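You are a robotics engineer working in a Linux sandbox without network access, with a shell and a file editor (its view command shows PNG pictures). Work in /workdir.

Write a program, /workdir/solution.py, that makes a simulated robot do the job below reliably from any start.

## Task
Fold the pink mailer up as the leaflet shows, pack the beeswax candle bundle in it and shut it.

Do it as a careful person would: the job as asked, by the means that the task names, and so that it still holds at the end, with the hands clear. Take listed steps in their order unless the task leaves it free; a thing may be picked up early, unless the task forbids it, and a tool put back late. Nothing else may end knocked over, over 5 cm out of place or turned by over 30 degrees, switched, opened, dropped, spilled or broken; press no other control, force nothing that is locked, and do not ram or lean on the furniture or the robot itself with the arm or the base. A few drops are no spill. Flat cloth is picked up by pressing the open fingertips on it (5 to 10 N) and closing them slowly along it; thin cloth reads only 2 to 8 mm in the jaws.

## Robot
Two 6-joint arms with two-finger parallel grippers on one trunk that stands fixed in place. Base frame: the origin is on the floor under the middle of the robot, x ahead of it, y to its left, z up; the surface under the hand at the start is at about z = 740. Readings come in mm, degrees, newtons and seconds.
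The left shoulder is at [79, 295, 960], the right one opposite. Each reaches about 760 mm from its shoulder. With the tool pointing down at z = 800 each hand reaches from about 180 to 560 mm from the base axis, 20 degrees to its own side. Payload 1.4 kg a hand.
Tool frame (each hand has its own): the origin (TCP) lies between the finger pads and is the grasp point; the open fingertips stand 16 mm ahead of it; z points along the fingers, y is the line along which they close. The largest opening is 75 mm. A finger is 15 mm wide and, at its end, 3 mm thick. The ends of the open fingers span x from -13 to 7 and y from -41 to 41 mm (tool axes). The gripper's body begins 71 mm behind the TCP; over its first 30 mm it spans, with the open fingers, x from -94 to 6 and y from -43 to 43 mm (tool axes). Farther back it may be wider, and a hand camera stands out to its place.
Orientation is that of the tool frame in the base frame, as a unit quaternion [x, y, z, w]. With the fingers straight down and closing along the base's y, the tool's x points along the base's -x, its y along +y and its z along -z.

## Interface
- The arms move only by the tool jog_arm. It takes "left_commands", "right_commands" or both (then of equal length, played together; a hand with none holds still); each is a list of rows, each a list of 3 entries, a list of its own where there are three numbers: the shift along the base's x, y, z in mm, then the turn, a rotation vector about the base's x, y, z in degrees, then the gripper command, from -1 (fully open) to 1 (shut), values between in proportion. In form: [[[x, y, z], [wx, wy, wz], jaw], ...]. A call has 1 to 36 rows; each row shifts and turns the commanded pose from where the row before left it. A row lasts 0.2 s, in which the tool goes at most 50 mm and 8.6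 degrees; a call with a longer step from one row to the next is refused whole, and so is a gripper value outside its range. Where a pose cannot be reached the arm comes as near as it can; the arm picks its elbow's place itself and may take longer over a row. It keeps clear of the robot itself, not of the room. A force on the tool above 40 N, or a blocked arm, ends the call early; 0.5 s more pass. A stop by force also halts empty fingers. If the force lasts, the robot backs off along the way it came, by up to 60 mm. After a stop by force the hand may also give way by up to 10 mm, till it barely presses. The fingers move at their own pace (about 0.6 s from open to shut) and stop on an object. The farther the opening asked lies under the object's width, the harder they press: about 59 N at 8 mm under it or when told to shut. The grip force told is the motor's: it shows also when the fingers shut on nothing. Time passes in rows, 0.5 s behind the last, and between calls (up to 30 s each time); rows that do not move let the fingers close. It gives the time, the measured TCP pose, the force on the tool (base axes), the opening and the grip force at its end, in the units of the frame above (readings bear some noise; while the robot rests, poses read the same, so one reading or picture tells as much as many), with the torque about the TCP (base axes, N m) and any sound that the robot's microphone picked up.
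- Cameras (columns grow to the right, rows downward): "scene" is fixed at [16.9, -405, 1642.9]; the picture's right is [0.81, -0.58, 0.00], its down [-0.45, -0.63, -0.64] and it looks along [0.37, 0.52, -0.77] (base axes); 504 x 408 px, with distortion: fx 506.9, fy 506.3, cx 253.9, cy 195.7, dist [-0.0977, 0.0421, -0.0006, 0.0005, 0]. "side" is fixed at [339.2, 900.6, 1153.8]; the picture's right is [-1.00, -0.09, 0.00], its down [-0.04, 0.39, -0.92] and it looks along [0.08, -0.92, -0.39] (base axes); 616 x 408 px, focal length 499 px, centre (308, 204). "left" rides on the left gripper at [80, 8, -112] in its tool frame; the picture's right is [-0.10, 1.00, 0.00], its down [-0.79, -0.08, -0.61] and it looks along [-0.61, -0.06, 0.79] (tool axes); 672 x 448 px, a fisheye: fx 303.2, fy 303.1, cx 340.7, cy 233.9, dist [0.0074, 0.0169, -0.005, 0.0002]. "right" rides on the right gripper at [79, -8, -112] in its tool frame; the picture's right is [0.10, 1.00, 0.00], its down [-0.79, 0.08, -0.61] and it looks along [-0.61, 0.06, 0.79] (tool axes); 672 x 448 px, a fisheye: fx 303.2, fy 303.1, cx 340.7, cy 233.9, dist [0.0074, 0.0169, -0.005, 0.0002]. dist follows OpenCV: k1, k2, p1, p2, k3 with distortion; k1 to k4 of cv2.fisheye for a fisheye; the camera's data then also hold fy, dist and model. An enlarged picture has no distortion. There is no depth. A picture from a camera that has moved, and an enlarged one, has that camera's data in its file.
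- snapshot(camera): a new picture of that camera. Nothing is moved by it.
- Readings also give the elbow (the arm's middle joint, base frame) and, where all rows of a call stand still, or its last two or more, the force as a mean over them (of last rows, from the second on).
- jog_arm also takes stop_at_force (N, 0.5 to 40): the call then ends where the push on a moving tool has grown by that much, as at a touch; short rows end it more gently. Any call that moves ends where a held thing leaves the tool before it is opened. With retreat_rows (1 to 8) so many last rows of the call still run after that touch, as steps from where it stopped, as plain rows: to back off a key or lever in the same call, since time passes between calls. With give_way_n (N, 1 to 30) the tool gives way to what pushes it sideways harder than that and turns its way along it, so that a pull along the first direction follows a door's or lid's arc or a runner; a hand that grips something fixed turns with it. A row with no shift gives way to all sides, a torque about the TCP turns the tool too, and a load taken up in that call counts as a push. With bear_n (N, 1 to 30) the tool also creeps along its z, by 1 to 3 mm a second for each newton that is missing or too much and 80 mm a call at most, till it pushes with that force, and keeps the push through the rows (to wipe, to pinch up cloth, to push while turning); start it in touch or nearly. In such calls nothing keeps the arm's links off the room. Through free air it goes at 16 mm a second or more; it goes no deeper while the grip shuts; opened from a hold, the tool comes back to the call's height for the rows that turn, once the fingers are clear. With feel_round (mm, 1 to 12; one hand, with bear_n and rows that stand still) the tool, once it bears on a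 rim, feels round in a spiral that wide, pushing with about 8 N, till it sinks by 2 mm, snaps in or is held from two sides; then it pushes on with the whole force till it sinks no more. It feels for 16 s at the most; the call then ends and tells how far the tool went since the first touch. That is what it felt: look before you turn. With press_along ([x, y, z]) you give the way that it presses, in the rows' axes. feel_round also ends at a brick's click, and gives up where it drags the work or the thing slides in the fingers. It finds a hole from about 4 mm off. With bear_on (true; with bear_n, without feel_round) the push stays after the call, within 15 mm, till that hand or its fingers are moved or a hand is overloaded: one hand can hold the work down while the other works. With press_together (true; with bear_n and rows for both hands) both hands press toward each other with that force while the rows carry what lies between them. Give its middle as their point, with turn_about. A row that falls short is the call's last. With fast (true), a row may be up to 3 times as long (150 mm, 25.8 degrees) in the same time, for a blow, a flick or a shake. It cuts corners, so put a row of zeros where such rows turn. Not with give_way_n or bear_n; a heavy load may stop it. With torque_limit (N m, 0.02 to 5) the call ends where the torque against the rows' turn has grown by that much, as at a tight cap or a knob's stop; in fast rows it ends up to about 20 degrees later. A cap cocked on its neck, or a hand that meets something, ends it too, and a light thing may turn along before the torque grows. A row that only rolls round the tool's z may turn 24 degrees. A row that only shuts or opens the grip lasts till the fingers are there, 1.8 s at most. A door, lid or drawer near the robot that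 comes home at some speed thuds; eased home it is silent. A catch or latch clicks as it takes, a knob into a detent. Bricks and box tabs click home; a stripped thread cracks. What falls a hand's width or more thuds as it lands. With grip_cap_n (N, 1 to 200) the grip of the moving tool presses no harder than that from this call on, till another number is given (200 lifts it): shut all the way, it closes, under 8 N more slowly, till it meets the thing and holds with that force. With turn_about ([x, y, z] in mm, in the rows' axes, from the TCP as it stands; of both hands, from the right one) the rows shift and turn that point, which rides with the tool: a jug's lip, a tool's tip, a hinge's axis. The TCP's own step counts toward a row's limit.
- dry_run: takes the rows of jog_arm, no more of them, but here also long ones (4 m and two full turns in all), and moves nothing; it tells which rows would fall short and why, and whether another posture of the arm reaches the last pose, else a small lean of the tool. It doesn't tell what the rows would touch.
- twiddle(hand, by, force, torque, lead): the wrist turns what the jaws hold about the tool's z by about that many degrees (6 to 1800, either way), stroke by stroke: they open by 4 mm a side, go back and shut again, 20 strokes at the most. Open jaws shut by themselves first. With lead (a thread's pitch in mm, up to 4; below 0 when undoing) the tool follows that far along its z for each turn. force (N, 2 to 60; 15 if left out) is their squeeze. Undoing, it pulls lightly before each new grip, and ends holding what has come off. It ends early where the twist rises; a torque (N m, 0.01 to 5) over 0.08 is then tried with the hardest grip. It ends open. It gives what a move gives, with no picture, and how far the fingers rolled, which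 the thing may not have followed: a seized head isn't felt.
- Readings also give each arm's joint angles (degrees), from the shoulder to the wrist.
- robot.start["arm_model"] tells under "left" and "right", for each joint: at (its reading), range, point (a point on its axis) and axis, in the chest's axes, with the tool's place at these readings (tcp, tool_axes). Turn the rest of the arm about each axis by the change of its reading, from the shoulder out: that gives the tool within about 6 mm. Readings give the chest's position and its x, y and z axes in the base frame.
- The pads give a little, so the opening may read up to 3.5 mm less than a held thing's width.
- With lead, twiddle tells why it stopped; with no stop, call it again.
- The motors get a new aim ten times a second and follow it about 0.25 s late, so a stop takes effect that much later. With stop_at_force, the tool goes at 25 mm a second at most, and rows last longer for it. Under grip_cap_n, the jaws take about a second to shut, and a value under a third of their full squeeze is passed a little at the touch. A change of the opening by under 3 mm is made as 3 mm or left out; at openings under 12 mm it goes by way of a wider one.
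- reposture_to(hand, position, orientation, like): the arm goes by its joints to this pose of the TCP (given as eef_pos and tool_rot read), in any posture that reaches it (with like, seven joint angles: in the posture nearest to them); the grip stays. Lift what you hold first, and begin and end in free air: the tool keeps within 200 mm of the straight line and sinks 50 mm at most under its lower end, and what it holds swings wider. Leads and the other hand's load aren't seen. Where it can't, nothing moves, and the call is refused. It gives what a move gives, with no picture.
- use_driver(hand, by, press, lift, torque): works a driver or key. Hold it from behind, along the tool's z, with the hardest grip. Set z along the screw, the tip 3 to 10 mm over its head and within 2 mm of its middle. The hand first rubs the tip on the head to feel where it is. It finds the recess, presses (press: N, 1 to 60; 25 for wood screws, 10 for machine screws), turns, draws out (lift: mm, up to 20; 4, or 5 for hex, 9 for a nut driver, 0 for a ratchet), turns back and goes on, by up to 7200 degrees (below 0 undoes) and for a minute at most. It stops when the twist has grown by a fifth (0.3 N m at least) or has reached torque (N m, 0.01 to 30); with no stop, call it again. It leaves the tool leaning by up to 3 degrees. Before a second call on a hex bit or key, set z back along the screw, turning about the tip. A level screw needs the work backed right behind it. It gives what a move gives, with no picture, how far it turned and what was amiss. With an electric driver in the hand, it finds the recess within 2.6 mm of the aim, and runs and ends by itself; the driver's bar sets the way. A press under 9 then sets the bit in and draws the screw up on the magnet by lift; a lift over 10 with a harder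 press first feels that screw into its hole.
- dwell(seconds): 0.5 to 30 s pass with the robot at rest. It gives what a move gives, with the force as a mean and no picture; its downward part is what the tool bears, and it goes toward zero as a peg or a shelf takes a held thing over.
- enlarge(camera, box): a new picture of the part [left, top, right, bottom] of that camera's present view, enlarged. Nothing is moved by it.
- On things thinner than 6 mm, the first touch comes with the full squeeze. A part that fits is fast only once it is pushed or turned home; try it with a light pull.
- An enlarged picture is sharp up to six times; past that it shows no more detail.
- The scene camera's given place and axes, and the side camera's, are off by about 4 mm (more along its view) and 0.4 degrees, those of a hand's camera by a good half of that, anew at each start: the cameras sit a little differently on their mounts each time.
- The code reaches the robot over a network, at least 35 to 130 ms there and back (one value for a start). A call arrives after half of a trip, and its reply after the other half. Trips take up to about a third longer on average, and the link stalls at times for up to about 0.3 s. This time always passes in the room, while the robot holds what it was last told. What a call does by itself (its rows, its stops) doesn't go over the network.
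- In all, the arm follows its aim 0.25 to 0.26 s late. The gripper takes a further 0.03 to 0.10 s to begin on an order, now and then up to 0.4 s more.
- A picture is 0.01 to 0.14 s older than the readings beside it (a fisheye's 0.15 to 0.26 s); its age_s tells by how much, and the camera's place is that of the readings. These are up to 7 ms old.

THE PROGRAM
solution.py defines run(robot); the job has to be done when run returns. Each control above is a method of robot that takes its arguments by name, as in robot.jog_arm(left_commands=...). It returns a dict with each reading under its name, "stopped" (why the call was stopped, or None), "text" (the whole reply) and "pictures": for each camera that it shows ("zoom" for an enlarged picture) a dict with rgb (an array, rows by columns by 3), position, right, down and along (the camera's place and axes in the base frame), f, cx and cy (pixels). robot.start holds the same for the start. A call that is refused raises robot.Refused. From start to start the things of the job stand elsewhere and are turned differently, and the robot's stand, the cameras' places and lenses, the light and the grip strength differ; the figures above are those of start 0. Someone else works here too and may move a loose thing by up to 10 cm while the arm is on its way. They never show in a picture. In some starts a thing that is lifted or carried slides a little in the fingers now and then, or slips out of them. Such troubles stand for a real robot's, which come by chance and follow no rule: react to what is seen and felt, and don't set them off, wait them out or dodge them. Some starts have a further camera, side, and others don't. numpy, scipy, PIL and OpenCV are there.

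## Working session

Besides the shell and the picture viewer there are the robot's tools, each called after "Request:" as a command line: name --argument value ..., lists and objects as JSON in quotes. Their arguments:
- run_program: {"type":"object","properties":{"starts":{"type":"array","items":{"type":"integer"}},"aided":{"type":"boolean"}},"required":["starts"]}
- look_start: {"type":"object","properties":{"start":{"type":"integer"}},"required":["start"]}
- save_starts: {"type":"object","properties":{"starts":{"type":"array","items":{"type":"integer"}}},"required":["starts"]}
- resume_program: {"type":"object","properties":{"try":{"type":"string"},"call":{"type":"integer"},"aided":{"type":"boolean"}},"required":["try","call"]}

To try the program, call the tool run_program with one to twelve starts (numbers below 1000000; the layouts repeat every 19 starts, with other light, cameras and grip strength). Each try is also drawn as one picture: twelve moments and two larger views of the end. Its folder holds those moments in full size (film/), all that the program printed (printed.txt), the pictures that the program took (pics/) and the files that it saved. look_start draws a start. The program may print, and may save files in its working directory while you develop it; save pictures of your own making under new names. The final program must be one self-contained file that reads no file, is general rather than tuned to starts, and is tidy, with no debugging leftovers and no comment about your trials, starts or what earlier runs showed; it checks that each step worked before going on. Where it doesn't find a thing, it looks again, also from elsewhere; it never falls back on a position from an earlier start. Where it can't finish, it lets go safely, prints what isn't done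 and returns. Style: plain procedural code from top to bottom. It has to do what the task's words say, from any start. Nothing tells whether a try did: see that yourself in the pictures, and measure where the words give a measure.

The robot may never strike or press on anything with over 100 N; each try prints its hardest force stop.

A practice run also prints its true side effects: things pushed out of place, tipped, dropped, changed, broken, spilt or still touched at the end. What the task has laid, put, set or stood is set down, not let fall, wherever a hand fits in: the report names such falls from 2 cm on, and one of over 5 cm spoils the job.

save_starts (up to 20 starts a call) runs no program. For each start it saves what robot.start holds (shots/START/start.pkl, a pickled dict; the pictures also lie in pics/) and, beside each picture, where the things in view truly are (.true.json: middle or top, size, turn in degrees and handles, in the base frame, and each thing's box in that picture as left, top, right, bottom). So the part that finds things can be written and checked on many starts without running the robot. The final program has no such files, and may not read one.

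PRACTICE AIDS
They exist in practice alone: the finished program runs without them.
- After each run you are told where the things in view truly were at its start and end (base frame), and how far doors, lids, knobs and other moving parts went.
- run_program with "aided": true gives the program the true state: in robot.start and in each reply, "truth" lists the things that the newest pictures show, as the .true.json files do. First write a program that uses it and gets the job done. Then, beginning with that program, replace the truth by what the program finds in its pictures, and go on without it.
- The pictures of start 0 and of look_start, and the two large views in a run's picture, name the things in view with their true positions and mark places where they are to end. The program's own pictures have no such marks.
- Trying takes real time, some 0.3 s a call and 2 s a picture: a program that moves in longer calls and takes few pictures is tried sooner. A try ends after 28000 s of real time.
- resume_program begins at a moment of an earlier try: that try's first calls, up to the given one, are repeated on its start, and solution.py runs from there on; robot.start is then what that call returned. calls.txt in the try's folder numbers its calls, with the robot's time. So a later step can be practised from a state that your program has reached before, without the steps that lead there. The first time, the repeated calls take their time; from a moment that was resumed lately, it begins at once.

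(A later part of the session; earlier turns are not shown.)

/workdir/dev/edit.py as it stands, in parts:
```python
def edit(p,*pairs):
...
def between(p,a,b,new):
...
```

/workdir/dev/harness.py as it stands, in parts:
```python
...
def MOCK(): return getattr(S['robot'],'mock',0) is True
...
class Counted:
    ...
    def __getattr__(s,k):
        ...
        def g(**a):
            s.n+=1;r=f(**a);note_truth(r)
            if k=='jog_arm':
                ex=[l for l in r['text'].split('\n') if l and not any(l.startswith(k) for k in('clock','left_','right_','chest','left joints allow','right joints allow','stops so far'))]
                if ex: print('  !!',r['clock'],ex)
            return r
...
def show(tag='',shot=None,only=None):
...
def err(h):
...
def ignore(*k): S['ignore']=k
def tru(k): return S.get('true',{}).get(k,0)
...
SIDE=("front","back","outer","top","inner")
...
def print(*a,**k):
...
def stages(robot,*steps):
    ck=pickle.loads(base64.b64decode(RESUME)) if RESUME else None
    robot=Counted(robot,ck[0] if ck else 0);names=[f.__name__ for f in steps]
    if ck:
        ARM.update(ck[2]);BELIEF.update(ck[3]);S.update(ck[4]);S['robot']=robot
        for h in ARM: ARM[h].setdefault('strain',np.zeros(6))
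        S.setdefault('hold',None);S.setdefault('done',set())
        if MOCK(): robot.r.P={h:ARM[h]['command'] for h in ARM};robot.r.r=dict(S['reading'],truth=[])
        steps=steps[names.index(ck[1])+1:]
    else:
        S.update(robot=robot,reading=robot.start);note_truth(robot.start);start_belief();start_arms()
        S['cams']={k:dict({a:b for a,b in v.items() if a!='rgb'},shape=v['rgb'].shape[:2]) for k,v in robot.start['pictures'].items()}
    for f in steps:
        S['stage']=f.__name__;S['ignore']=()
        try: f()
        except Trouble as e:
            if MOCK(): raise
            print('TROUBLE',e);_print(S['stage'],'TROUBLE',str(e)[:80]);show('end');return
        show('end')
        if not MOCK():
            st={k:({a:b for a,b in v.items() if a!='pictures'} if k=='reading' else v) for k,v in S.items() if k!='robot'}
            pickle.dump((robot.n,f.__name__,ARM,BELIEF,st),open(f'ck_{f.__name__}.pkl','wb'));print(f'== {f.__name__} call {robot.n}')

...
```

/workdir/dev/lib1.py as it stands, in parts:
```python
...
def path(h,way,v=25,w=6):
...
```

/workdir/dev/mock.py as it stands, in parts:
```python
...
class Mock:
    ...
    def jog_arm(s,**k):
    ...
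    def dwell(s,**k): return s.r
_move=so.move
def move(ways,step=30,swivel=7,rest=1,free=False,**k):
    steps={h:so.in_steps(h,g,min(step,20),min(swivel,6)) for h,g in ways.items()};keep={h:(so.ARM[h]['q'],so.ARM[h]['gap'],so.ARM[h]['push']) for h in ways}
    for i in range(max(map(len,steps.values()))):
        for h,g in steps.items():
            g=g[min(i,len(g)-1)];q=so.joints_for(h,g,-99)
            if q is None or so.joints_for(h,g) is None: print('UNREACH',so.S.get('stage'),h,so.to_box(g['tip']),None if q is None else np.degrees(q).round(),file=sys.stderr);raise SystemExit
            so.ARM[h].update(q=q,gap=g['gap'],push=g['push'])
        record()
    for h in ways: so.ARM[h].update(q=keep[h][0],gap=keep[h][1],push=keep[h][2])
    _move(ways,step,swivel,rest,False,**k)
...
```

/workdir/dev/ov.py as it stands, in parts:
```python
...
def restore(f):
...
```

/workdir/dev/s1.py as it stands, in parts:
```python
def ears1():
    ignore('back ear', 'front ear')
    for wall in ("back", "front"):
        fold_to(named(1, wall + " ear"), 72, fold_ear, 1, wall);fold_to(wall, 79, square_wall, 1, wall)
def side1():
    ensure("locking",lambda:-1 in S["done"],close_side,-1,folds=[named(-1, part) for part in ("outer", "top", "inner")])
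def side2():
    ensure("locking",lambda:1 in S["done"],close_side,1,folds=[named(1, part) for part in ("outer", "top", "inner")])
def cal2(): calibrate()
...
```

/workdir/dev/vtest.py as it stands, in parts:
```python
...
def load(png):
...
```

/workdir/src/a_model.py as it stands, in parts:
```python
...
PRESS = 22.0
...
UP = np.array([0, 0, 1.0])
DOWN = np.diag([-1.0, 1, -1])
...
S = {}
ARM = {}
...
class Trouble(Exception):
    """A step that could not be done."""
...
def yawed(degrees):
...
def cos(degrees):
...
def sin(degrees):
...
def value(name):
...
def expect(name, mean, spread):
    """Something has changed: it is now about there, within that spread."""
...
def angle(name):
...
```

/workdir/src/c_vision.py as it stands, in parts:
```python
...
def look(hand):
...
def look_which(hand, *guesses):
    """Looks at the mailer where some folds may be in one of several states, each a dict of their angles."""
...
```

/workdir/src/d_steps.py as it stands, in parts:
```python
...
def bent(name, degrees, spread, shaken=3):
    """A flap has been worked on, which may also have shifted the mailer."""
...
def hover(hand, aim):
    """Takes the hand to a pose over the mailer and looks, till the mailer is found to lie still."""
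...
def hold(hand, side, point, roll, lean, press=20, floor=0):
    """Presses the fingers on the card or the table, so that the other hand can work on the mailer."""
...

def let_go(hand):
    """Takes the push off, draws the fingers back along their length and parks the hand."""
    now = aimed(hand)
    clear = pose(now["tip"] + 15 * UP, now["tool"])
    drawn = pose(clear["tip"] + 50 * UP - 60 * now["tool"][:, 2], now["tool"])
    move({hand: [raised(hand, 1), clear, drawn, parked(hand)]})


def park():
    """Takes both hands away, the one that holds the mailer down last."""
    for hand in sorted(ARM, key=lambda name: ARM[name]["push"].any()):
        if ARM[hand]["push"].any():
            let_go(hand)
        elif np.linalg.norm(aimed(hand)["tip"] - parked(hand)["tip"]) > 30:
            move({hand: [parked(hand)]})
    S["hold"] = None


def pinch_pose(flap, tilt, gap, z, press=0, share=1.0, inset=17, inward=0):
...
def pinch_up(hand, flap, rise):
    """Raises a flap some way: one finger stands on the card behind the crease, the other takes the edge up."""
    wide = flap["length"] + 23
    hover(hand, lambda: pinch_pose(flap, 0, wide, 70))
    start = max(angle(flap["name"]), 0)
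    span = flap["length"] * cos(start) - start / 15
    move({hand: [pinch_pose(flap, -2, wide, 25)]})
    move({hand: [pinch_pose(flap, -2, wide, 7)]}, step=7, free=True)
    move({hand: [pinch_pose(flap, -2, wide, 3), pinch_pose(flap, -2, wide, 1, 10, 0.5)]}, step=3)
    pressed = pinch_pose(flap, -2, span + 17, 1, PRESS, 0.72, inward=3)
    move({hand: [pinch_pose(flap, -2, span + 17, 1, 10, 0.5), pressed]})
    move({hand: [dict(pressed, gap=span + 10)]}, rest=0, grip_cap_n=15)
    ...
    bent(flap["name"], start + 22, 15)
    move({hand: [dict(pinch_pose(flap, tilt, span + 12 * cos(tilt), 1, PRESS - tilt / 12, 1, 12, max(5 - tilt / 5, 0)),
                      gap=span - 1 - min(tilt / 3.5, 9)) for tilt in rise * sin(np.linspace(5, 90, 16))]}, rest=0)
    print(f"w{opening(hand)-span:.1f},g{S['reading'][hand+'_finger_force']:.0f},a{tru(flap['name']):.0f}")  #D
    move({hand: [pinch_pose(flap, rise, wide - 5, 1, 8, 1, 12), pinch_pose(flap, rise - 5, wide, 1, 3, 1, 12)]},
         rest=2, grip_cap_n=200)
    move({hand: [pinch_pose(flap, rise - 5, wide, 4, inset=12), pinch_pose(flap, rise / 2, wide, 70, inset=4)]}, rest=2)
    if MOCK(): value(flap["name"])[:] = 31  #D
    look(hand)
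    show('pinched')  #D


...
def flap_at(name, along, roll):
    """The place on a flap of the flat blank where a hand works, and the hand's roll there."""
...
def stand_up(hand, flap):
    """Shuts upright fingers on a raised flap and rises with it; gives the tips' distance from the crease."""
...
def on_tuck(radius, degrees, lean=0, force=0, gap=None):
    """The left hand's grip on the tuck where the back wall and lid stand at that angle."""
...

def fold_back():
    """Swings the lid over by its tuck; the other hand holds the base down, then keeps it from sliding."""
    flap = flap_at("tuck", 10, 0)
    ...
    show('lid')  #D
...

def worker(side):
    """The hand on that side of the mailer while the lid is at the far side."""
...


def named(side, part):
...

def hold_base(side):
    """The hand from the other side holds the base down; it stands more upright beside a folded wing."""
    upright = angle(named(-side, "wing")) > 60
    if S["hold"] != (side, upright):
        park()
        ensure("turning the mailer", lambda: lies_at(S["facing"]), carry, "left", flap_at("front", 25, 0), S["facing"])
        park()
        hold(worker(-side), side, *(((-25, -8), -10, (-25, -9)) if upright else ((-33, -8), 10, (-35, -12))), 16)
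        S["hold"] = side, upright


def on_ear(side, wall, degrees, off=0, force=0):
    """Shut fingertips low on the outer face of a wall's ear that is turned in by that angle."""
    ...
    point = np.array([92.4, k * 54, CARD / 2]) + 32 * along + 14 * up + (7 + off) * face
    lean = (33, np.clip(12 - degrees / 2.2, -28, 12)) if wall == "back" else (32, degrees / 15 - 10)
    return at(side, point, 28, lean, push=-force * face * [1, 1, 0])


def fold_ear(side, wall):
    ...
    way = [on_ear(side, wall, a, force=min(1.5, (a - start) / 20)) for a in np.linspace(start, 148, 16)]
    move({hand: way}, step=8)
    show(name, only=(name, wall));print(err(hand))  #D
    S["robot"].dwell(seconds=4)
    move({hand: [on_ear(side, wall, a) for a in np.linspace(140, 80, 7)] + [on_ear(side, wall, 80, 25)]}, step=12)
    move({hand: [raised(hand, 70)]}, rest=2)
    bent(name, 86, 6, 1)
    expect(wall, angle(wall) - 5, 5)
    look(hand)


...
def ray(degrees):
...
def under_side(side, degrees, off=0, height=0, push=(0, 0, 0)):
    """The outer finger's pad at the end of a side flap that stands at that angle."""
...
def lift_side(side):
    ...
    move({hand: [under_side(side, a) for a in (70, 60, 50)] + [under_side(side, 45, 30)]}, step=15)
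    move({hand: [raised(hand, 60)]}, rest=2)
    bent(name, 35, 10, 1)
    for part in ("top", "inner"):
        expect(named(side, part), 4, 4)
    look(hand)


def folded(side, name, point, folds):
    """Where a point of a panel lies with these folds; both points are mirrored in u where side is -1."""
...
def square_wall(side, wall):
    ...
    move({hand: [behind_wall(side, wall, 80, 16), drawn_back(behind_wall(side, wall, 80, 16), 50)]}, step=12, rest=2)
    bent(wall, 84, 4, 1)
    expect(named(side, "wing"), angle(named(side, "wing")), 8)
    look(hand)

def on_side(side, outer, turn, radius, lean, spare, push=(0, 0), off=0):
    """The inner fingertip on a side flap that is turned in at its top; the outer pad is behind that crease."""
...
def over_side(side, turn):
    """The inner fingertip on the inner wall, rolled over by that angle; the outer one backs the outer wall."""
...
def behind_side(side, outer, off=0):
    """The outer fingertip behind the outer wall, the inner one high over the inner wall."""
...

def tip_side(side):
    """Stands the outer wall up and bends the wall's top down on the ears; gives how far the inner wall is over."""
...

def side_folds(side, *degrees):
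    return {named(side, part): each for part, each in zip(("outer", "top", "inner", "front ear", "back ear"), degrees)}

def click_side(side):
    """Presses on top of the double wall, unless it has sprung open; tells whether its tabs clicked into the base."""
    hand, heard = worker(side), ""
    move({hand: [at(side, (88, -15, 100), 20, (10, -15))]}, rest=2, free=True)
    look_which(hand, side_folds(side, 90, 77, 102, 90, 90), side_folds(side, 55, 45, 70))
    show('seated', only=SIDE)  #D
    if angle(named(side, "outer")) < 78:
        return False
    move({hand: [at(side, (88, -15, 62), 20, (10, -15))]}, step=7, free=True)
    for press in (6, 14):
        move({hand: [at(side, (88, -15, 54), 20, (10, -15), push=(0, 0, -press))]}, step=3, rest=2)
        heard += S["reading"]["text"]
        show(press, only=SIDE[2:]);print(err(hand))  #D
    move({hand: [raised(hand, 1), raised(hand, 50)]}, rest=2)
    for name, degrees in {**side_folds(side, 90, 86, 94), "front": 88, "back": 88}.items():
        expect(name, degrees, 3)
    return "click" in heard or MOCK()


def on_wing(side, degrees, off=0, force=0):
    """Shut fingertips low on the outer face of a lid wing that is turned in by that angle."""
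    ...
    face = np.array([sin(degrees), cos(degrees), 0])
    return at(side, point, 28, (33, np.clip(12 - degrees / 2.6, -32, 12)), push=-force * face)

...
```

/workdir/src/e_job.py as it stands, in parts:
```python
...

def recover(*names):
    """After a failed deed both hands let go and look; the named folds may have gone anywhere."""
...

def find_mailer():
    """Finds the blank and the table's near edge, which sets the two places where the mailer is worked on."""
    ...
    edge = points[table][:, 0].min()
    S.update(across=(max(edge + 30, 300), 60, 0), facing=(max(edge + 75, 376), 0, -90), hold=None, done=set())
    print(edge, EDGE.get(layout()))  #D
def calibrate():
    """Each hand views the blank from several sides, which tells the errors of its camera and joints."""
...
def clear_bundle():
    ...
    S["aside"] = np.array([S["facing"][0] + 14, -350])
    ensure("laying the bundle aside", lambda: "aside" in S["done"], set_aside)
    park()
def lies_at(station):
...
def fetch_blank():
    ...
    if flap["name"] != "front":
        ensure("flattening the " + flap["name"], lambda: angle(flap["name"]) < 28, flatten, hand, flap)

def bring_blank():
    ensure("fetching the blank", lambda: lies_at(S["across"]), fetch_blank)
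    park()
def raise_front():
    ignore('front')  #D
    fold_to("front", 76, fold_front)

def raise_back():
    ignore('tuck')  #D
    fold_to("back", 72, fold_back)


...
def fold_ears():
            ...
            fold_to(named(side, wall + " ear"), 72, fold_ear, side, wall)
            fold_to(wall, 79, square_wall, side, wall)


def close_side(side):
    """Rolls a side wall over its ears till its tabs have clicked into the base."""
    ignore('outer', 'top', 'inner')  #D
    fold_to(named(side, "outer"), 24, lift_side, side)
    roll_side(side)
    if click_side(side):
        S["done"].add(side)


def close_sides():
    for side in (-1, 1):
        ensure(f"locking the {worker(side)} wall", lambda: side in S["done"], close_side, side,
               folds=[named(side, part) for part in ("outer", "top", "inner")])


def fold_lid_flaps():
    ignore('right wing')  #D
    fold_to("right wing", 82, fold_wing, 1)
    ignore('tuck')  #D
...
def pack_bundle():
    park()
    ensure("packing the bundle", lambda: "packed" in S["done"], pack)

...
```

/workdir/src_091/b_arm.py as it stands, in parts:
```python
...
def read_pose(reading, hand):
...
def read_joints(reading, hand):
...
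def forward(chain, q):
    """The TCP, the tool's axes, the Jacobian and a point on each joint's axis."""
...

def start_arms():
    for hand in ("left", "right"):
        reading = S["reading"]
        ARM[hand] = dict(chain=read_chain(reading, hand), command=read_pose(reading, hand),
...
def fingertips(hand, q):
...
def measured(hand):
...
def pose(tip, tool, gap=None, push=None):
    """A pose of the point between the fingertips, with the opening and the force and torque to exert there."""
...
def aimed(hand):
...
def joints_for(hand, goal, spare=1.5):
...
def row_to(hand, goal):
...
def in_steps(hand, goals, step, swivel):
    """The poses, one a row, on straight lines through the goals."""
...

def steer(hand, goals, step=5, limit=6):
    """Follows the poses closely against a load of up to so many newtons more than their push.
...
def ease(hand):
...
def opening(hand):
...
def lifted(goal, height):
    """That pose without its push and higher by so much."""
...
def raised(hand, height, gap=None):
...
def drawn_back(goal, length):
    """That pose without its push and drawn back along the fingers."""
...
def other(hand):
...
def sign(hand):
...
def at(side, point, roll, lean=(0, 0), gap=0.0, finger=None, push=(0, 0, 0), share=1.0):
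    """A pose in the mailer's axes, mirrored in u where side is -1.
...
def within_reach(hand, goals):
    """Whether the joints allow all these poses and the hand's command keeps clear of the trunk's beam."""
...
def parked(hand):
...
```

View /tmp/m.png

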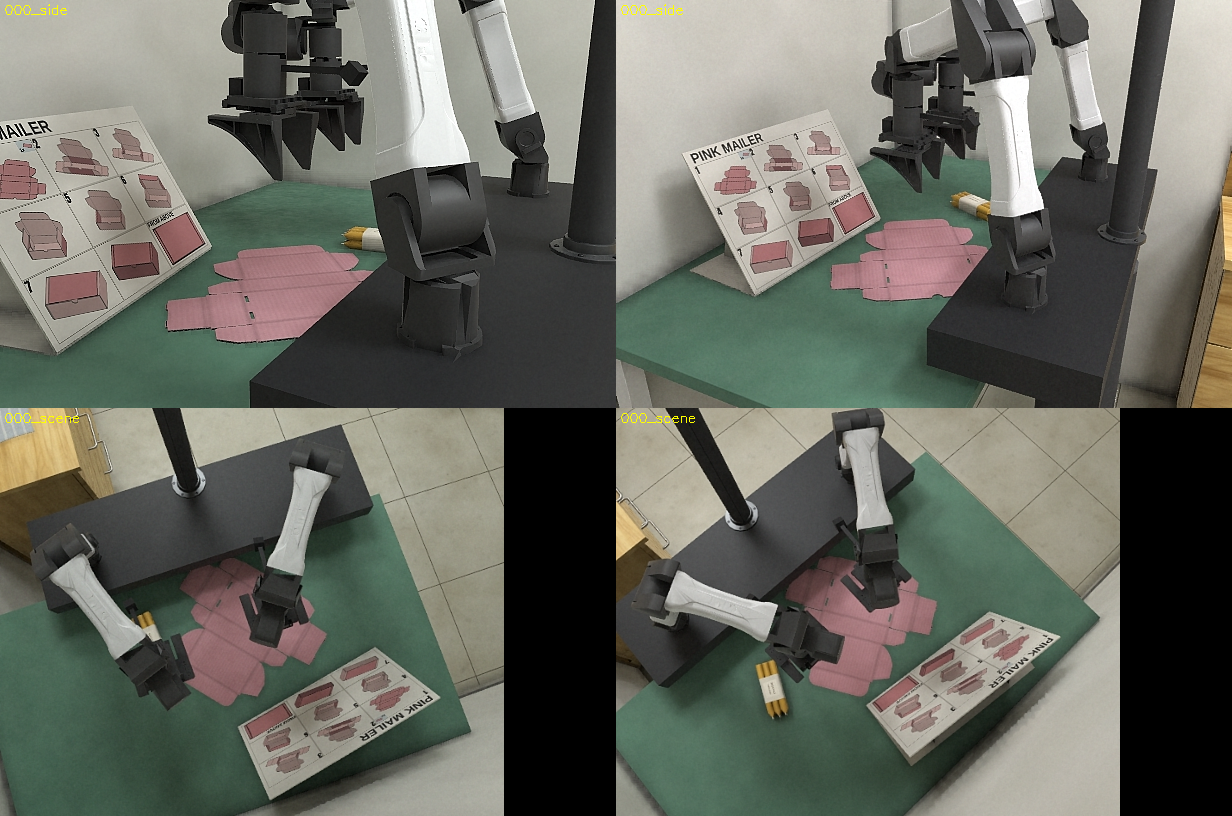

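```bash
cd /workdir && head -qn1 runs/092_start*/log.txt | tr '\n' ';'; cat > /tmp/q.py <<'E'
import sys;sys.path.insert(0,'/workdir/dev')
from ov import *
for f in('runs/092_start2/see_060.pkl','runs/092_start15/see_053.pkl','runs/092_start17/see_044.pkl'):
    pic,T=restore(f)
    print(value('place'),T['box'],'back',angle('back'),T['back'],'lid',angle('lid'),T['lid'],'wing',angle('left wing'),T['left wing'], 'ear',angle('left back ear'),T['left back ear'])
    print(' jerr',value('left joints'),value('left shift'),'sag',ARM['left']['sag'],'drag',ARM['left']['drag'])
    for a in(-4,40,90,148):
        g=on_ear(-1,'back',a);q=joints_for('left',g)
        print(' ',a,np.degrees(q).round(),forward(ARM['left']['chain'],q)[3][2:].round().tolist())
E
python3 /tmp/q.py; python3 - <<'E'
import json,numpy as np
for s,px in((2,[(57,353),(212,247),(132,107)]),):
    c=json.load(open(f'/workdir/shots/{s}/pics/000_side.json'));print({k:c[k] for k in c if k in('position','f','cx','cy')})
    for x,y in px:
        d=np.array(c['right'])*(x-c['cx'])/c['f']+np.array(c['down'])*(y-c['cy'])/c['f']+np.array(c['along']);p=np.array(c['position'])
        print(p+d*(740-p[2])/d[2],p+d*(1000-p[2])/d[2])
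E
```

```text
198.0 None;302.0 303;132.0 None;194.0 None;92.0 None;192.0 None;152.0 None;86.0 None;[381.2  -1.2 -89.3] (388.0, 1.0, 741.0, -89.0, 0) back 81.5062473549645 82.7 lid 6.1840861614061815 4.9 wing 2.7604057415264758 0.8 ear -0.7495518797736198 -0.8
 jerr [ 0.5  0.   1.3 -2.3  1.1  1.4] [-6.6 -0.   4.6] sag [-0.1 -0.3  0.7 -0.3  0.  -0.4] drag [ 0.1 -0.1  0.2  0.1  0.1 -0.1]
{'position': [-45.0, 739.7, 1081.6], 'f': 560.5, 'cx': 308.0, 'cy': 204.0}
[514.4562315  331.67917606 740.        ] [  88.64059862  642.23366735 1000.        ]
[597.54785976 -88.4986006  740.        ] [ 108.4891843   541.86333194 1000.        ]
[ 3460.45574789 -2785.15496788   740.        ] [ 792.36882034 -102.30282605 1000.        ]Traceback (most recent call last):
  File "/tmp/q.py", line 8, in <module>
    g=on_ear(-1,'back',a);q=joints_for('left',g)
      ^^^^^^
NameError: name 'on_ear' is not defined
```

```bash
cd /workdir && sed -i 's/^from ov import \*/from ov import *\nexec(open("\/workdir\/src\/d_steps.py").read())/' /tmp/q.py && python3 /tmp/q.py; grep -n "57[0-9]\.\|56[5-9]\." runs/092_start2/calls.txt | cut -c1-140 | head
```

```text
[381.2  -1.2 -89.3] (388.0, 1.0, 741.0, -89.0, 0) back 81.5062473549645 82.7 lid 6.1840861614061815 4.9 wing 2.7604057415264758 0.8 ear -0.7495518797736198 -0.8
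 jerr [ 0.5  0.   1.3 -2.3  1.1  1.4] [-6.6 -0.   4.6] sag [-0.1 -0.3  0.7 -0.3  0.  -0.4] drag [ 0.1 -0.1  0.2  0.1  0.1 -0.1]
  -4 [ 5. 61. 76. 53. 55. 64.] [[309.0, 276.0, 1089.0], [519.0, 256.0, 951.0], [545.0, 254.0, 872.0], [499.0, 238.0, 850.0]]
  40 [  7.  42. 111.  16.  57.  72.] [[257.0, 277.0, 1155.0], [419.0, 257.0, 962.0], [471.0, 251.0, 897.0], [436.0, 236.0, 860.0]]
  90 [ 13.  36. 138. -30.  66.  83.] [[229.0, 260.0, 1174.0], [314.0, 240.0, 938.0], [388.0, 223.0, 902.0], [372.0, 211.0, 852.0]]
  148 [ 18.  38. 134. -30.  69.  87.] [[233.0, 243.0, 1169.0], [323.0, 214.0, 935.0], [396.0, 190.0, 901.0], [382.0, 181.0, 851.0]]
[381.5  -1.8 -90.2] (388.0, -3.0, 741.0, -90.0, 0) back 79.71025903377006 80.9 lid 1.801038397240024 0.9 wing 2.1496884059858004 1.1 ear -0.025884103552694493 -0.8
 jerr [ 0.3  0.4  0.3  1.6  2.3 -2.3] [1.1 1.2 2.7] sag [ 0.   0.  -0.5  0.6  0.1  0.1] drag [ 0.  -0.  -0.3 -0.5 -0.2 -0.3]
  -4 [ 6. 60. 78. 49. 54. 68.] [[306.0, 274.0, 1094.0], [514.0, 252.0, 952.0], [544.0, 248.0, 874.0], [499.0, 232.0, 850.0]]
  40 [  7.  41. 113.  12.  56.  75.] [[253.0, 275.0, 1158.0], [412.0, 255.0, 964.0], [468.0, 247.0, 901.0], [435.0, 232.0, 864.0]]
  90 [ 14.  34. 140. -34.  64.  86.] [[224.0, 260.0, 1178.0], [307.0, 239.0, 941.0], [382.0, 221.0, 909.0], [369.0, 208.0, 859.0]]
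  148 [ 19.  36. 136. -33.  67.  90.] [[227.0, 243.0, 1172.0], [316.0, 213.0, 938.0], [390.0, 188.0, 908.0], [378.0, 178.0, 858.0]]
[379.4   2.6 -88.7] (378.0, 1.0, 741.0, -89.0, 0) back 81.70278381770137 81.8 lid 4.227387988167855 3.9 wing 1.8961530028931979 0.9 ear -0.7678264195286908 -0.9
 jerr [-0.1  0.2  0.7 -3.8  1.1 -0.8] [-9.1 -0.9  4.1] sag [ 0.1  0.2 -0.4  0.3  0.  -0. ] drag [ 0.1  0.1 -0.3 -0.   0.1 -0.2]
  -4 [ 5. 60. 78. 54. 55. 66.] [[307.0, 277.0, 1092.0], [515.0, 258.0, 951.0], [538.0, 256.0, 870.0], [492.0, 240.0, 851.0]]
  40 [  7.  42. 112.  17.  57.  74.] [[255.0, 278.0, 1157.0], [414.0, 259.0, 962.0], [464.0, 253.0, 895.0], [428.0, 238.0, 859.0]]
  90 [ 13.  35. 139. -29.  66.  85.] [[228.0, 261.0, 1176.0], [309.0, 242.0, 938.0], [382.0, 225.0, 899.0], [364.0, 214.0, 851.0]]
  148 [ 18.  37. 135. -28.  69.  89.] [[231.0, 244.0, 1170.0], [318.0, 216.0, 935.0], [390.0, 192.0, 899.0], [374.0, 184.0, 849.0]]
271:271 565.7 s jog_arm
272:272 567.3 s jog_arm
273:273 570.8 s jog_arm
274:274 570.9 s snapshot
275:275 573.1 s jog_arm
276:276 577.3 s jog_arm
```

```bash
cd /workdir && cp -r src src_092
cat > /tmp/ed.py <<'E'
import sys;sys.path.insert(0,'/workdir/dev')
from edit import *
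B='/workdir/src/b_arm.py';D='/workdir/src/d_steps.py';J='/workdir/src/e_job.py'
between(B,'def move(ways','def steer(','''def note(reading):
    """Keeps the newest readings and counts the clicks that were heard."""
    S["reading"] = reading
    S["clicks"] += "".join(re.findall(r"heard: .*", reading["text"])).count("click")
    return reading


def wait(seconds):
    note(S["robot"].dwell(seconds=seconds))


def move(ways, step=30, swivel=7, rest=1, free=False, holding=False, **options):
    """Takes the hands through their lists of poses together; in free air it learns the joints' lag.

    It goes on after a jolt on a resting hand, and after card has slipped off fingers that were not to hold it.
    """
    steps = {hand: in_steps(hand, goals, step, swivel) for hand, goals in ways.items()}
    first, count, jolts = 0, max(map(len, steps.values())) + rest, 0
    for hand, goals in steps.items():
        for goal in goals:
            if joints_for(hand, goal) is None:
                raise Trouble(f"the {hand} hand cannot reach {goal['tip'].round()}")
    while first < count:
        rows = {hand + "_commands": [row_to(hand, goals[min(k, len(goals) - 1)])
                                     for k in range(first, min(first + 36, count))]
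                for hand, goals in steps.items()}
        reading = note(S["robot"].jog_arm(**rows, **options))
        stop = reading["stopped"] or "out of reach" * ("out of reach" in reading["text"])
        if not stop:
            first += 36
            continue
        pressing = {hand: [aimed(hand)] for hand in ARM if hand not in ways and ARM[hand]["push"].any()}
        for hand, arm in ARM.items():
            arm.update(command=read_pose(reading, hand), q=read_joints(reading, hand), push=np.zeros(6),
                       strain=np.zeros(6))
        row = re.search(r"row (\\d+) \\((left|right) hand", stop)
        jolts += "left the tool" not in stop
        if not row or not (row[2] in pressing and jolts < 3 or "left the tool" in stop and not holding):
            raise Trouble(f"a move ended early: {stop}")
        if pressing:
            move(pressing)
        first += int(row[1])
        count = max(count, first + 1)
    if free:
        for hand in ways:
            arm = ARM[hand]
            if np.linalg.norm(measured(hand)[0] - aimed(hand)["tip"]) > 25:
                raise Trouble(f"something is in the way of the {hand} arm")
            lag = np.clip(np.degrees(arm["q"] - read_joints(reading, hand)), -0.8, 0.8) * (abs(arm["heading"]) > 0.99)
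            arm["drag"] += 0.25 * lag * arm["heading"]
            arm["sag"] += 0.15 * lag


''')
edit(D,('''def let_go(hand):
    """Takes the push off, draws the fingers back along their length and parks the hand."""
    now = aimed(hand)
    clear = pose(now["tip"] + 15 * UP, now["tool"])
    drawn = pose(clear["tip"] + 50 * UP - 60 * now["tool"][:, 2], now["tool"])
    move({hand: [raised(hand, 1), clear, drawn, parked(hand)]})


def park():
    """Takes both hands away, the one that holds the mailer down last."""
    for hand in sorted(ARM, key=lambda name: ARM[name]["push"].any()):
        if ARM[hand]["push"].any():
            let_go(hand)
        elif np.linalg.norm(aimed(hand)["tip"] - parked(hand)["tip"]) > 30:
            move({hand: [parked(hand)]})
    S["hold"] = None
''','''def go_home(hand, way_out=()):
    """Follows the way out as far as the arm can and goes on to the parking place, by the joints if need be."""
    way = []
    for step in in_steps(hand, way_out, 25, 7):
        if joints_for(hand, step) is None:
            break
        way.append(step)
    rest = in_steps(hand, way + [parked(hand)], 30, 7)[len(way):]
    if any(joints_for(hand, step) is None for step in rest):
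        low, high = ARM[hand]["chain"]["range"].T
        start = np.clip(joints_for(hand, way[-1]) if way else ARM[hand]["q"], low + 0.04, high - 0.04)
        rest = [pose(*fingertips(hand, q)) for q in np.linspace(start, joints_for(hand, parked(hand)), 25)]
    move({hand: way + rest})


def let_go(hand):
    """Takes the push off, draws the fingers back along their length and parks the hand."""
    ease(hand)
    clear = raised(hand, 15)
    go_home(hand, [raised(hand, 1), clear, lifted(drawn_back(clear, 60), 50)])


def is_parked(hand):
    return np.linalg.norm(aimed(hand)["tip"] - parked(hand)["tip"]) < 30


def park():
    """Takes both hands away, the one that holds the mailer down last."""
    for hand in sorted(ARM, key=lambda name: ARM[name]["push"].any()):
        if ARM[hand]["push"].any():
            let_go(hand)
        elif not is_parked(hand):
            go_home(hand)
    S["hold"] = None


def bear(hand, press):
    """Changes the force with which a hand holds the mailer down."""
    move({hand: [dict(aimed(hand), push=np.r_[0, 0, -press, 0, 0, 0])]}, rest=0)
'''),
('0.72, inward=3)','0.72, inward=4)'),
('''pinch_pose(flap, tilt, span + 12 * cos(tilt), 1, PRESS - tilt / 12, 1, 12, max(5 - tilt / 5, 0)),''',
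 '''pinch_pose(flap, tilt, span + 15 * cos(tilt), 1, PRESS - tilt / 10, 1, 15, 7),'''),
('''    move({hand: [pinch_pose(flap, rise, wide - 5, 1, 8, 1, 12), pinch_pose(flap, rise - 5, wide, 1, 3, 1, 12)]},
         rest=2, grip_cap_n=200)
    move({hand: [pinch_pose(flap, rise - 5, wide, 4, inset=12), pinch_pose(flap, rise / 2, wide, 70, inset=4)]}, rest=2)
''','''    wait(2)
    print(f"a{tru(flap['name']):.0f}", err(hand))  #D
    move({hand: [pinch_pose(flap, rise, wide - 5, 1, 8, 1, 12), pinch_pose(flap, rise - 5, wide, 1, 3, 1, 12)]},
         rest=2, grip_cap_n=200)
    move({hand: [pinch_pose(flap, rise - 5, wide, 4, inset=12), pinch_pose(flap, rise / 2, wide, 70, inset=4)]}, rest=2)
'''))
between(D,'def fold_back():','def worker(','''def front_stop():
    """Sets the right hand's fingers at the foot of the front wall, so that the mailer cannot slide away."""
    if S["hold"] != "front":
        hold("right", 1, (15, -58), 0, (0, -58), 8)
        S["hold"] = "front"


def swing_back():
    """Swings the lid over by its tuck; the other hand holds the base down, then keeps it from sliding."""
    flap = flap_at("tuck", 10, 0)
    park()
    fold_to("tuck", 26, pinch_up, "left", flap, 44)
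    hold("right", 1, (25, 28), 0, (0, -25), 15)
    radius = stand_up("left", flap)
    move({"left": [on_tuck(radius, a, 0, min(a / 6, 2)) for a in range(0, 85, 6)]}, step=18, rest=0)
    move({"left": [on_tuck(radius, a) for a in range(78, 40, -6)]}, step=18)
    show('lid')  #D
    let_go("right")
    expect("back", 38, 5)
    expect("lid", 3, 3)
    expect("tuck", 48, 5)
    front_stop()
    for lean in range(24, -1, -3):
        over = [on_tuck(radius, a, lean * max(a - 60, 0) / 92, min(a / 30 - 1, 3)) for a in range(44, 135, 6)]
        if within_reach("left", over):
            break
    move({"left": over}, step=18)
    wait(3)
    show('back');print(lean, err('left'), err('right'))  #D
    move({"left": [on_tuck(radius, a, lean * (a - 80) / 66) for a in range(128, 79, -6)]}, step=18, rest=0)
    move({"left": [on_tuck(radius, 80, gap=70)]}, rest=2)
    move({"left": [raised("left", 50)]}, rest=2)
    bent("back", 76, 6, 6)
    expect("tuck", 0, 12)
    look("left")


def on_back(degrees, off=0, force=0):
    """The left hand's shut fingertips high on the outer face of the back wall."""
    point = folded(1, "back", (10, 96, -2 - off), {"back": degrees})
    push = force * np.array([0, -sin(degrees), cos(degrees) - 0.3])
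    return at(1, point, 0, (0, np.interp(degrees, (90, 150), (56, 40))), push=push)


def press_back():
    """Bends the back wall far over, so that it springs back to upright."""
    front_stop()
    start = angle("back")
    move({"left": [at(1, (10, 185, 190), 0, (0, 25))]})
    hover("left", lambda: drawn_back(on_back(start, 18), 70))
    move({"left": [on_back(start, 14)]}, step=15, free=True)
    way = [on_back(a, force=np.interp(a, (start, 138, 152), (0, 4, 7))) for a in np.linspace(start, 152, 12)]
    for k in range(0, 12, 3):
        steer("left", way[k:k + 3], 5, 5)
        show('press');print(err('left'), err('right'))  #D
    wait(5)
    ease("left")
    move({"left": [on_back(a) for a in np.linspace(145, 85, 7)] + [on_back(85, 20), drawn_back(on_back(85, 20), 70)]},
         step=12)
    move({"left": [at(1, (10, 185, 190), 0, (0, 25))]}, rest=2)
    bent("back", 87, 6, 6)
    for name in ("left back ear", "right back ear"):
        expect(name, angle(name) - 8, 8)
    look("left")


''')
edit(D,('np.clip(12 - degrees / 2.2, -28, 12)','np.clip(5 - degrees / 2.5, -28, 5)'),
('np.clip(12 - degrees / 2.6, -32, 12)','np.clip(6 - degrees / 3, -32, 6)'),
('((-33, -8), 10, (-35, -12))), 16)','((-33, -8), 10, (-35, -12))), 12)'),
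('''    move({hand: way}, step=8)
    show(name, only=(name, wall));print(err(hand))  #D
    S["robot"].dwell(seconds=4)
''','''    for k in range(0, 16, 4):
        move({hand: way[k:k + 4]}, step=8, rest=0)
        show(name, only=(name, wall));print(err(hand))  #D
    wait(4)
'''),
('''    bent(name, 86, 6, 1)
    expect(wall, angle(wall) - 5, 5)
    look(hand)
''','''    bent(wall, angle(wall) - 5, 5, 1)
    look_which(hand, *({name: degrees} for degrees in (86, 60, 30, 0)))
'''),
('''    hold_base(side)
    hover(hand, lambda: under_side(side, 0, 10, 70))
''','''    hold_base(side)
    hover(hand, lambda: under_side(side, 0, 10, 70))
    bear(other(hand), 16)
'''),
('''    move({hand: [raised(hand, 60)]}, rest=2)
    bent(name, 35, 10, 1)
''','''    move({hand: [raised(hand, 60)]}, rest=2)
    bear(other(hand), 11)
    bent(name, 35, 10, 1)
'''),
('''    bent(wall, 84, 4, 1)
''','''    bent(wall, 87, 4, 1)
'''))
between(D,'def tip_side(','def side_folds(','''def crease_top(side):
    """Tips a side flap in over the ears, then bends its top crease far over while the outer wall leans out."""
    hand, start = worker(side), angle(named(side, "outer"))
    turn = angle(named(side, "top")) + angle(named(side, "inner"))
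    hover(hand, lambda: lifted(on_side(side, start, turn, 42, 40, 0, off=25), 40))
    move({hand: [on_side(side, start, turn, 42, 40, 0, off=18)]}, step=15, free=True)
    way = [on_side(side, a, turn, 38, 40 - (a - start) / 3, 0) for a in np.linspace(start, 90, 7)]
    way += [on_side(side, 90, a, 33, 22, 20, -4 * ray(a)[::2]) for a in np.linspace(turn + 10, 78, 8)]
    move({hand: way}, step=6)
    show('over', only=SIDE);print(err(hand))  #D
    for outer, turn, lean in ((80, 92, 22), (65, 106, 24), (50, 116, 27), (38, 123, 30), (27, 129, 32)):
        push = -5 * ray(outer + turn - 90) - 1.5 * ray(outer + turn)
        steer(hand, [on_side(side, outer, turn, 32, lean, 18, push[::2])], 6, 3)
        show(outer, only=SIDE[2:]);print(err(hand))  #D
    wait(4)
    ease(hand)
    move({hand: [on_side(side, outer, turn, 32, lean, spare, (0, -2)) for outer, turn, lean, spare in (
        (40, 118, 34, 18), (55, 108, 38, 8), (70, 100, 33, 0), (90, 92, 26, 0))]}, step=5)
    show('up', only=SIDE);print(err(hand))  #D


def right_side(side):
    """Stands a side wall up again that has sprung open, and presses its top down on the ears."""
    hand, start = worker(side), angle(named(side, "outer"))
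    hover(hand, lambda: lifted(behind_side(side, start, 16), 55))
    move({hand: [behind_side(side, start, 16)]}, step=15, free=True)
    move({hand: [behind_side(side, a) for a in np.linspace(start, 90, 7)]}, step=6)
    for height, force in ((58, 3), (54, 16)):
        move({hand: [at(side, (85, -12, height), 90, (32, -22), 16, (-1, 0), (-1, 0, -force))]}, rest=2)
    wait(3)
    show('top', only=SIDE);print(err(hand))  #D


def roll_side(side):
    """Rolls the inner wall over the ears and sets its tabs into the mouths of the slots."""
    hand, turn = worker(side), angle(named(side, "top")) + angle(named(side, "inner"))
    hold_base(side)
    (crease_top if turn < 85 else right_side)(side)
    move({hand: [over_side(side, a) for a in np.linspace(np.clip(turn, 105, 150), 160, 7)]}, step=5, rest=0)
    move({hand: [at(side, (83, -12, 7), 90, (0, -29), 28, push=(-3, 0, -5))]}, rest=2)
    show('deep', only=SIDE);print(err(hand))  #D
    for gap, u in ((22, 86), (17, 88), (13, 90), (5, 92)):
        move({hand: [at(side, (u, -12, 9), 90, (0, -26), gap)]}, step=2)
    show('squeezed', only=SIDE[2:]);print(err(hand), err(other(hand)))  #D
    move({hand: [at(side, (88.5, -12, 9), 90, (0, -26), 5, (-1, 0), (5, 0, 0))]})
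    for push in ((5, 0, 0), (7, 0, -7)):
        move({hand: [at(side, (88.5, -12, 9), 90, (-4, -26), 18, (-1, 0), push)]}, rest=4)
        show('dragged', only=SIDE[2:]);print(err(hand))  #D
    move({hand: [at(side, (86, -12, 9), 90, (2, -26), 22, (-1, 0))]}, rest=3)
    move({hand: [at(side, (92, -15, 65), 90, (0, -28), 36), at(side, (100, -15, 100), 90, (10, -25), 36)]}, step=15)
    bent("back", max(angle("back"), 84), 4, 1)
    expect("front", max(angle("front"), 84), 4)


''')
between(D,'def click_side(','def on_wing(','''def click_side(side):
    """Presses on top of the double wall, unless it has sprung open, so that its tabs click into the base."""
    hand = worker(side)
    move({hand: [at(side, (88, -15, 100), 20, (10, -15))]}, rest=2, free=True)
    look_which(hand, side_folds(side, 90, 77, 102, 90, 90), side_folds(side, 55, 55, 65))
    show('seated', only=SIDE)  #D
    if angle(named(side, "outer")) < 78:
        return
    move({hand: [at(side, (88, -15, 62), 20, (10, -15))]}, step=7, free=True)
    for press in (6, 15):
        move({hand: [at(side, (88, -15, 54), 20, (10, -15), push=(0, 0, -press))]}, step=3, rest=3)
        show(press, only=SIDE[2:]);print(err(hand))  #D
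    move({hand: [raised(hand, 1), raised(hand, 50)]}, rest=2)
    for name, degrees in {**side_folds(side, 90, 85, 95), "front": 88, "back": 88}.items():
        expect(name, degrees, 3)
    S["clicks"] += 2 * MOCK()  #D


''')
s=open(D).read()
import re
s=re.sub(r'S\["robot"\]\.dwell\(seconds=(\d+)\)',r'wait(\1)',s);open(D,'w').write(s)
between(J,'def recover(','def find_mailer(','''def release():
    """Both hands let go of what they touch and park."""
    for hand in sorted(ARM, key=lambda name: ARM[name]["push"].any()):
        for _ in range(3):
            try:
                if not is_parked(hand):
                    gap = min(opening(hand) + 25, 75) * (opening(hand) > 0.8)
                    move({hand: [raised(hand, 1, gap)] * (joints_for(hand, raised(hand, 1)) is not None)
                          or [aimed(hand)]}, rest=3, grip_cap_n=200)
                    let_go(hand)
                break
            except Trouble as trouble:
                print(f"letting go: {trouble}")
    S["hold"] = None


def recover(*names):
    """After a failed deed both hands let go and look; the named folds may have gone anywhere."""
    release()
    bent("lid", angle("lid"), 3, 8)
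    for name in names:
        expect(name, angle(name), 30)
    for hand in ARM:
        move({hand: [pose((310, sign(hand) * 240, 925), yawed(-30 * sign(hand)) @ DOWN)]}, rest=2)
        look(hand)
    park()


def ensure(what, done, deed, *args, folds=()):
    """Repeats a deed, each time from how things are then seen to be, till it is done."""
    for tries in range(9):
        if done(tries):
            return
        try:
            deed(*args)
        except Trouble as trouble:
            print(f"{what}: {trouble}")
            show('trouble')  #D
            recover(*folds)
    raise Trouble(what + " did not work")


def fold_to(name, least, deed, *args):
    """Repeats a deed till a fold stands at that angle or, after several tries, at a little less."""
    ensure("folding the " + name, lambda tries: angle(name) >= least - max(tries - 1, 0), deed, *args, folds=[name])


''')
edit(J,('hold=None, done=set())','hold=None, done=set())'),
('lambda: "aside" in S["done"]','lambda _: "aside" in S["done"]'),
('lambda: angle(flap["name"]) < 28','lambda _: angle(flap["name"]) < 28'),
('lambda: lies_at(S["across"])','lambda _: lies_at(S["across"])'),
('lambda: lies_at(S["facing"])','lambda _: lies_at(S["facing"])'),
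('lambda: "packed" in S["done"]','lambda _: "packed" in S["done"]'),
('fold_to("front", 76, fold_front)','fold_to("front", 83, fold_front)'),
('''    fold_to("back", 72, fold_back)
''','''    fold_to("back", 62, swing_back)


def raise_back2():
    fold_to("back", 84, press_back)
    park()
'''),
('''            fold_to(wall, 79, square_wall, side, wall)
''','''            fold_to(wall, 76, square_wall, side, wall)
    for wall in ("front", "back"):
        fold_to(wall, 85, square_wall, -1, wall)
'''))
between(J,'def close_side(','def fold_lid_flaps(','''def close_side(side):
    """Rolls a side wall over its ears and presses it home."""
    ignore('outer', 'top', 'inner')  #D
    for wall in ("front", "back"):
        fold_to(named(side, wall + " ear"), 72, fold_ear, side, wall)
        fold_to(wall, 84, square_wall, side, wall)
    fold_to(named(side, "outer"), 24, lift_side, side)
    roll_side(side)
    click_side(side)


def lock_side(side):
    S["clicks"] = 0
    ensure(f"locking the {worker(side)} wall", lambda _: S["clicks"] >= 2, close_side, side,
           folds=[named(side, part) for part in ("outer", "top", "inner")])


''')
edit(D,('lambda: lies_at(S["facing"])','lambda _: lies_at(S["facing"])'))
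edit(B,('''def start_arms():
''','''def start_arms():
    S["clicks"] = 0
'''))
edit('/workdir/dev/harness.py',("S.setdefault('hold',None);","S.setdefault('hold',None);S.setdefault('clicks',0);"),
("if ex: print('  !!',r['clock'],ex)","if ex: print('  !!',r['clock'],ex,*([r[h+'_ft_force'] for h in ARM] if r['stopped'] else []))"),
("if k=='jog_arm':","if k in('jog_arm','dwell'):"))
open('/workdir/dev/s1.py','w').write('''def ears1():
    for wall in ("back", "front"):
        fold_to(named(1, wall + " ear"), 72, fold_ear, 1, wall);fold_to(wall, 76, square_wall, 1, wall)
def side1(): lock_side(-1)
def side2(): lock_side(1)
def cal2(): calibrate()
def run(robot): stages(robot,find_mailer,calibrate,clear_bundle,bring_blank,cal2,raise_front,raise_back,raise_back2,turn_mailer,ears1,fold_ears,side1,side2,fold_lid_flaps,pack_bundle,close_mailer)
''')
E
python3 /tmp/ed.py && sed -n 1,95p dev/mock.py | cut -c1-200
```

```text
Traceback (most recent call last):
  File "/tmp/ed.py", line 4, in <module>
    between(B,'def move(ways','def steer(','''def note(reading):
    ~~~~~~~^^^^^^^^^^^^^^^^^^^^^^^^^^^^^^^^^^^^^^^^^^^^^^^^^^^^^
  File "/workdir/dev/edit.py", line 8, in between
    p='/workdir/'+p;s=open(p).read();i=s.index(a);j=s.index(b,i+1) if b else len(s);open(p,'w').write(s[:i]+new+s[j:])
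                      ~~~~^^^
FileNotFoundError: [Errno 2] No such file or directory: '/workdir//workdir/src/b_arm.py'
```

```bash
cd /workdir && sed -i "s#'/workdir/src/#'src/#g; s#edit('/workdir/dev/harness.py'#edit('dev/harness.py'#" /tmp/ed.py && python3 /tmp/ed.py && cat dev/mock.py | cut -c1-220 | sed -n 1,95p
```

```text
import sys,pickle,json,io,contextlib,numpy as np,cv2
sys.path.insert(0,'/workdir')
from scipy.spatial.transform import Rotation as Rot
import solution as so
def grid(*ax): return np.array(np.meshgrid(*ax)).reshape(3,-1).T
def finger_pts():
    P=[]
    for h in list(np.arange(0,30,2.5))+list(np.arange(30,81,4.)):
        x0=-np.interp(h,[0,36,50,58,63,80],[7,37,58,78,94,94]);t=np.interp(h,[0,60,62,80],[2.5,18,22,22])
        for x in np.linspace(x0,6,int((6-x0)/4)+2): P+= [(x,0,-h),(x,t,-h)]
    return np.array(P)
FP=finger_pts()
BODY=np.vstack([grid(np.linspace(-94,6,21),np.linspace(-43,43,18),[-82,-100]),
  np.array([(-44+29*np.cos(a),29*np.sin(a),-h) for a in np.linspace(0,6.28,24) for h in range(100,216,6)]),
  grid(np.arange(-15,80,4.),[-5,5],[-140,-150]),grid(np.linspace(70,104,8),np.linspace(-22,22,9),np.linspace(-118,-155,8))])
def ball(r,n=60):
    k=np.arange(n)+.5;z=1-2*k/n;a=k*2.39996;return r*np.c_[np.sqrt(1-z*z)*np.cos(a),np.sqrt(1-z*z)*np.sin(a),z]
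def cloud(h,q,gap):
    a=so.ARM[h];tcp,R,Jm,P=so.forward(a['chain'],q+np.radians(so.value(h+' joints')));tip=tcp+so.value(h+' shift')+R@so.TIP
    f=FP+[0,gap/2,0];F=np.vstack([f,f*[1,-1,1]])@R.T+tip
    w=tip+R@[-44,0,-187];d=P[4]-w;d/=np.linalg.norm(d)
    rest=[BODY@R.T+tip]+[w+d*k+ball(35,150) for k in(50,70)]+[P[3]+ball(38)]+[P[3]+(P[2]-P[3])*k+ball(40) for k in(.2,.4,.6,.8,1)]
    return F,np.vstack(rest)
from scipy.spatial import cKDTree
MASK={}
for n,p in so.PANELS.items():
    m=np.ones((700,700),'u1');cv2.fillPoly(m,[((p['outline']+350)*16).astype('i4')],0,shift=4);MASK[n]=cv2.distanceTransform(m,cv2.DIST_L2,5)
def panel_dist(X,ignore=()):
    L=so.to_box(X);out={}
    for n,(R,t) in so.panel_places().items():
        if any(i==n or n.endswith(' '+i) for i in ignore): continue
        l=(X-t)@R;ij=np.clip(np.round(l[:,:2]+350).astype(int),0,699);d=np.hypot(MASK[n][ij[:,1],ij[:,0]],np.maximum(abs(l[:,2]-1.3)-1.3,0));k=d.argmin();out[n]=(d[k],L[k])
    return out
REC={}
def record():
    st=so.S.get('stage');r=REC.setdefault(st,{});C={h:cloud(h,so.ARM[h]['q'],so.ARM[h]['gap']) for h in so.ARM};A={h:np.vstack(C[h]) for h in C}
    def put(k,d,info=''):
        if d<r.get(k,(99,))[0]: r[k]=(d,info)
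    put('hands',cKDTree(A['left'][::3]).query(A['right'][::3],distance_upper_bound=60)[0].min(),f"{so.aimed('left')['tip'].round()}{so.aimed('right')['tip'].round()}")
    for h in C:
        X=np.vstack(cloud(h,so.ARM[h]['q']+so.lead_of(so.ARM[h]),so.ARM[h]['gap']));X=X[X[:,0]<230];X=X[abs(X[:,1])<460]
        tp=so.to_box(so.aimed(h)['tip']).round()
        if len(X): put(h[0]+' beam',np.hypot(np.maximum(X[:,0]-150,0),np.maximum(abs(X[:,2]-875)-45,0)).min(),tp)
        put(h[0]+' table',np.vstack([C[h][1],C[h][0][np.tile(FP[:,2]<-25,2)]])[:,2].min()-740,tp)
        lo,hi=so.ARM[h]['chain']['range'].T;m=np.degrees(np.minimum(so.ARM[h]['q']-lo,hi-so.ARM[h]['q']));put(h[0]+' joint',m.min(),f'J{m.argmin()+1}{tp}')
        if 1:
            X=np.vstack([C[h][1],C[h][0][np.tile(FP[:,2]<-12,2)]])
            for n,(d,p) in panel_dist(X,so.S.get('ignore',())).items():
                if p[2]>14: put(h[0]+' '+n,d,f'tip{tp}@{p.round()}')
class Mock:
    mock=True
    class Refused(Exception): pass
    def __init__(s,st):
        s.start=pickle.load(open(f'/workdir/shots/{st%19}/start.pkl','rb'));s.start['truth']=json.load(open(f'/workdir/shots/{st%19}/pics/000_scene.true.json'))['things']
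        s.P={h:so.read_pose(s.start,h) for h in('left','right')};s.r=dict(s.start,text='',truth=[],stopped=None)
    def jog_arm(s,**k):
        r=dict(s.r);n=0
        for h in s.P:
            n=max(n,len(k.get(h+'_commands',[])));a=so.ARM[h];r[h+'_gripper_width']=max(a['gap'],2)
            if h+'_commands' in k and so.inverse(a['chain'],*a['command']) is None: print('command out of reach',file=sys.stderr)
            r[h+'_joint angles']=np.insert(np.degrees(a['q']),2,0);p,R=so.forward(a['chain'],a['q'])[:2];r[h+'_eef_pos']=p;r[h+'_tool_rot']=Rot.from_matrix(R).as_quat()
        r['clock']+=.6+.2*n;s.r=r;return r
    def snapshot(s,**k): return s.r
    def enlarge(s,**k): return s.r
    def dwell(s,**k): return s.r
_move=so.move
def move(ways,step=30,swivel=7,rest=1,free=False,**k):
    steps={h:so.in_steps(h,g,min(step,20),min(swivel,6)) for h,g in ways.items()};keep={h:(so.ARM[h]['q'],so.ARM[h]['gap'],so.ARM[h]['push']) for h in ways}
    for i in range(max(map(len,steps.values()))):
        for h,g in steps.items():
            g=g[min(i,len(g)-1)];q=so.joints_for(h,g,-99)
            if q is None or so.joints_for(h,g) is None: print('UNREACH',so.S.get('stage'),h,so.to_box(g['tip']),None if q is None else np.degrees(q).round(),file=sys.stderr);raise SystemExit
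            so.ARM[h].update(q=q,gap=g['gap'],push=g['push'])
        record()
    for h in ways: so.ARM[h].update(q=keep[h][0],gap=keep[h][1],push=keep[h][2])
    _move(ways,step,swivel,rest,False,**k)
so.move=move
def see(p):
    if so.doubt('place')[0]>200: b=so.S['true']['box'];so.value('place')[:]=b[0],b[1],b[3]
    so.BELIEF['cov']=np.eye(len(so.BELIEF['cov']))*.3;so.S['votes']=(99,0);return True
so.find_bundle=lambda p:dict(centre=np.array(so.S['true']['bundle'][:2]) if so.S['stage']=='clear_bundle' else np.array(so.S['aside']),yaw=so.S['true']['bundle'][3] if so.S['stage']=='clear_bundle' else 0,whole=True)
so.top_view=lambda p,h:(np.array([[so.EDGE.get(so.layout(),100),0]]),0,np.array([True]))
so.settle=lambda p,q:(0,np.zeros(1),0);so.see=see;so.take_picture=lambda c:dict(name=c);so.see_fingertips=lambda p:None
if __name__=='__main__':
    m=Mock(int(sys.argv[1]));b=io.StringIO()
    try:
        with contextlib.redirect_stdout(b): so.run(m)
        print('mock ok',round(m.r['clock']))
    except SystemExit: pass
    except Exception as e:
        import traceback;print(b.getvalue()[-300:]);print(''.join(traceback.format_tb(e.__traceback__)[-3:]),repr(e))
    lim=lambda k:45 if k=='hands' else 28 if 'beam' in k else 7
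    for st,r in REC.items():
        o='; '.join(f'{k} {d:.0f} {i}' for k,(d,i) in r.items() if d<lim(k))
        if o: print(st+':',o.replace('. ',' ').replace('  ',' ').replace('.]',']'))
```

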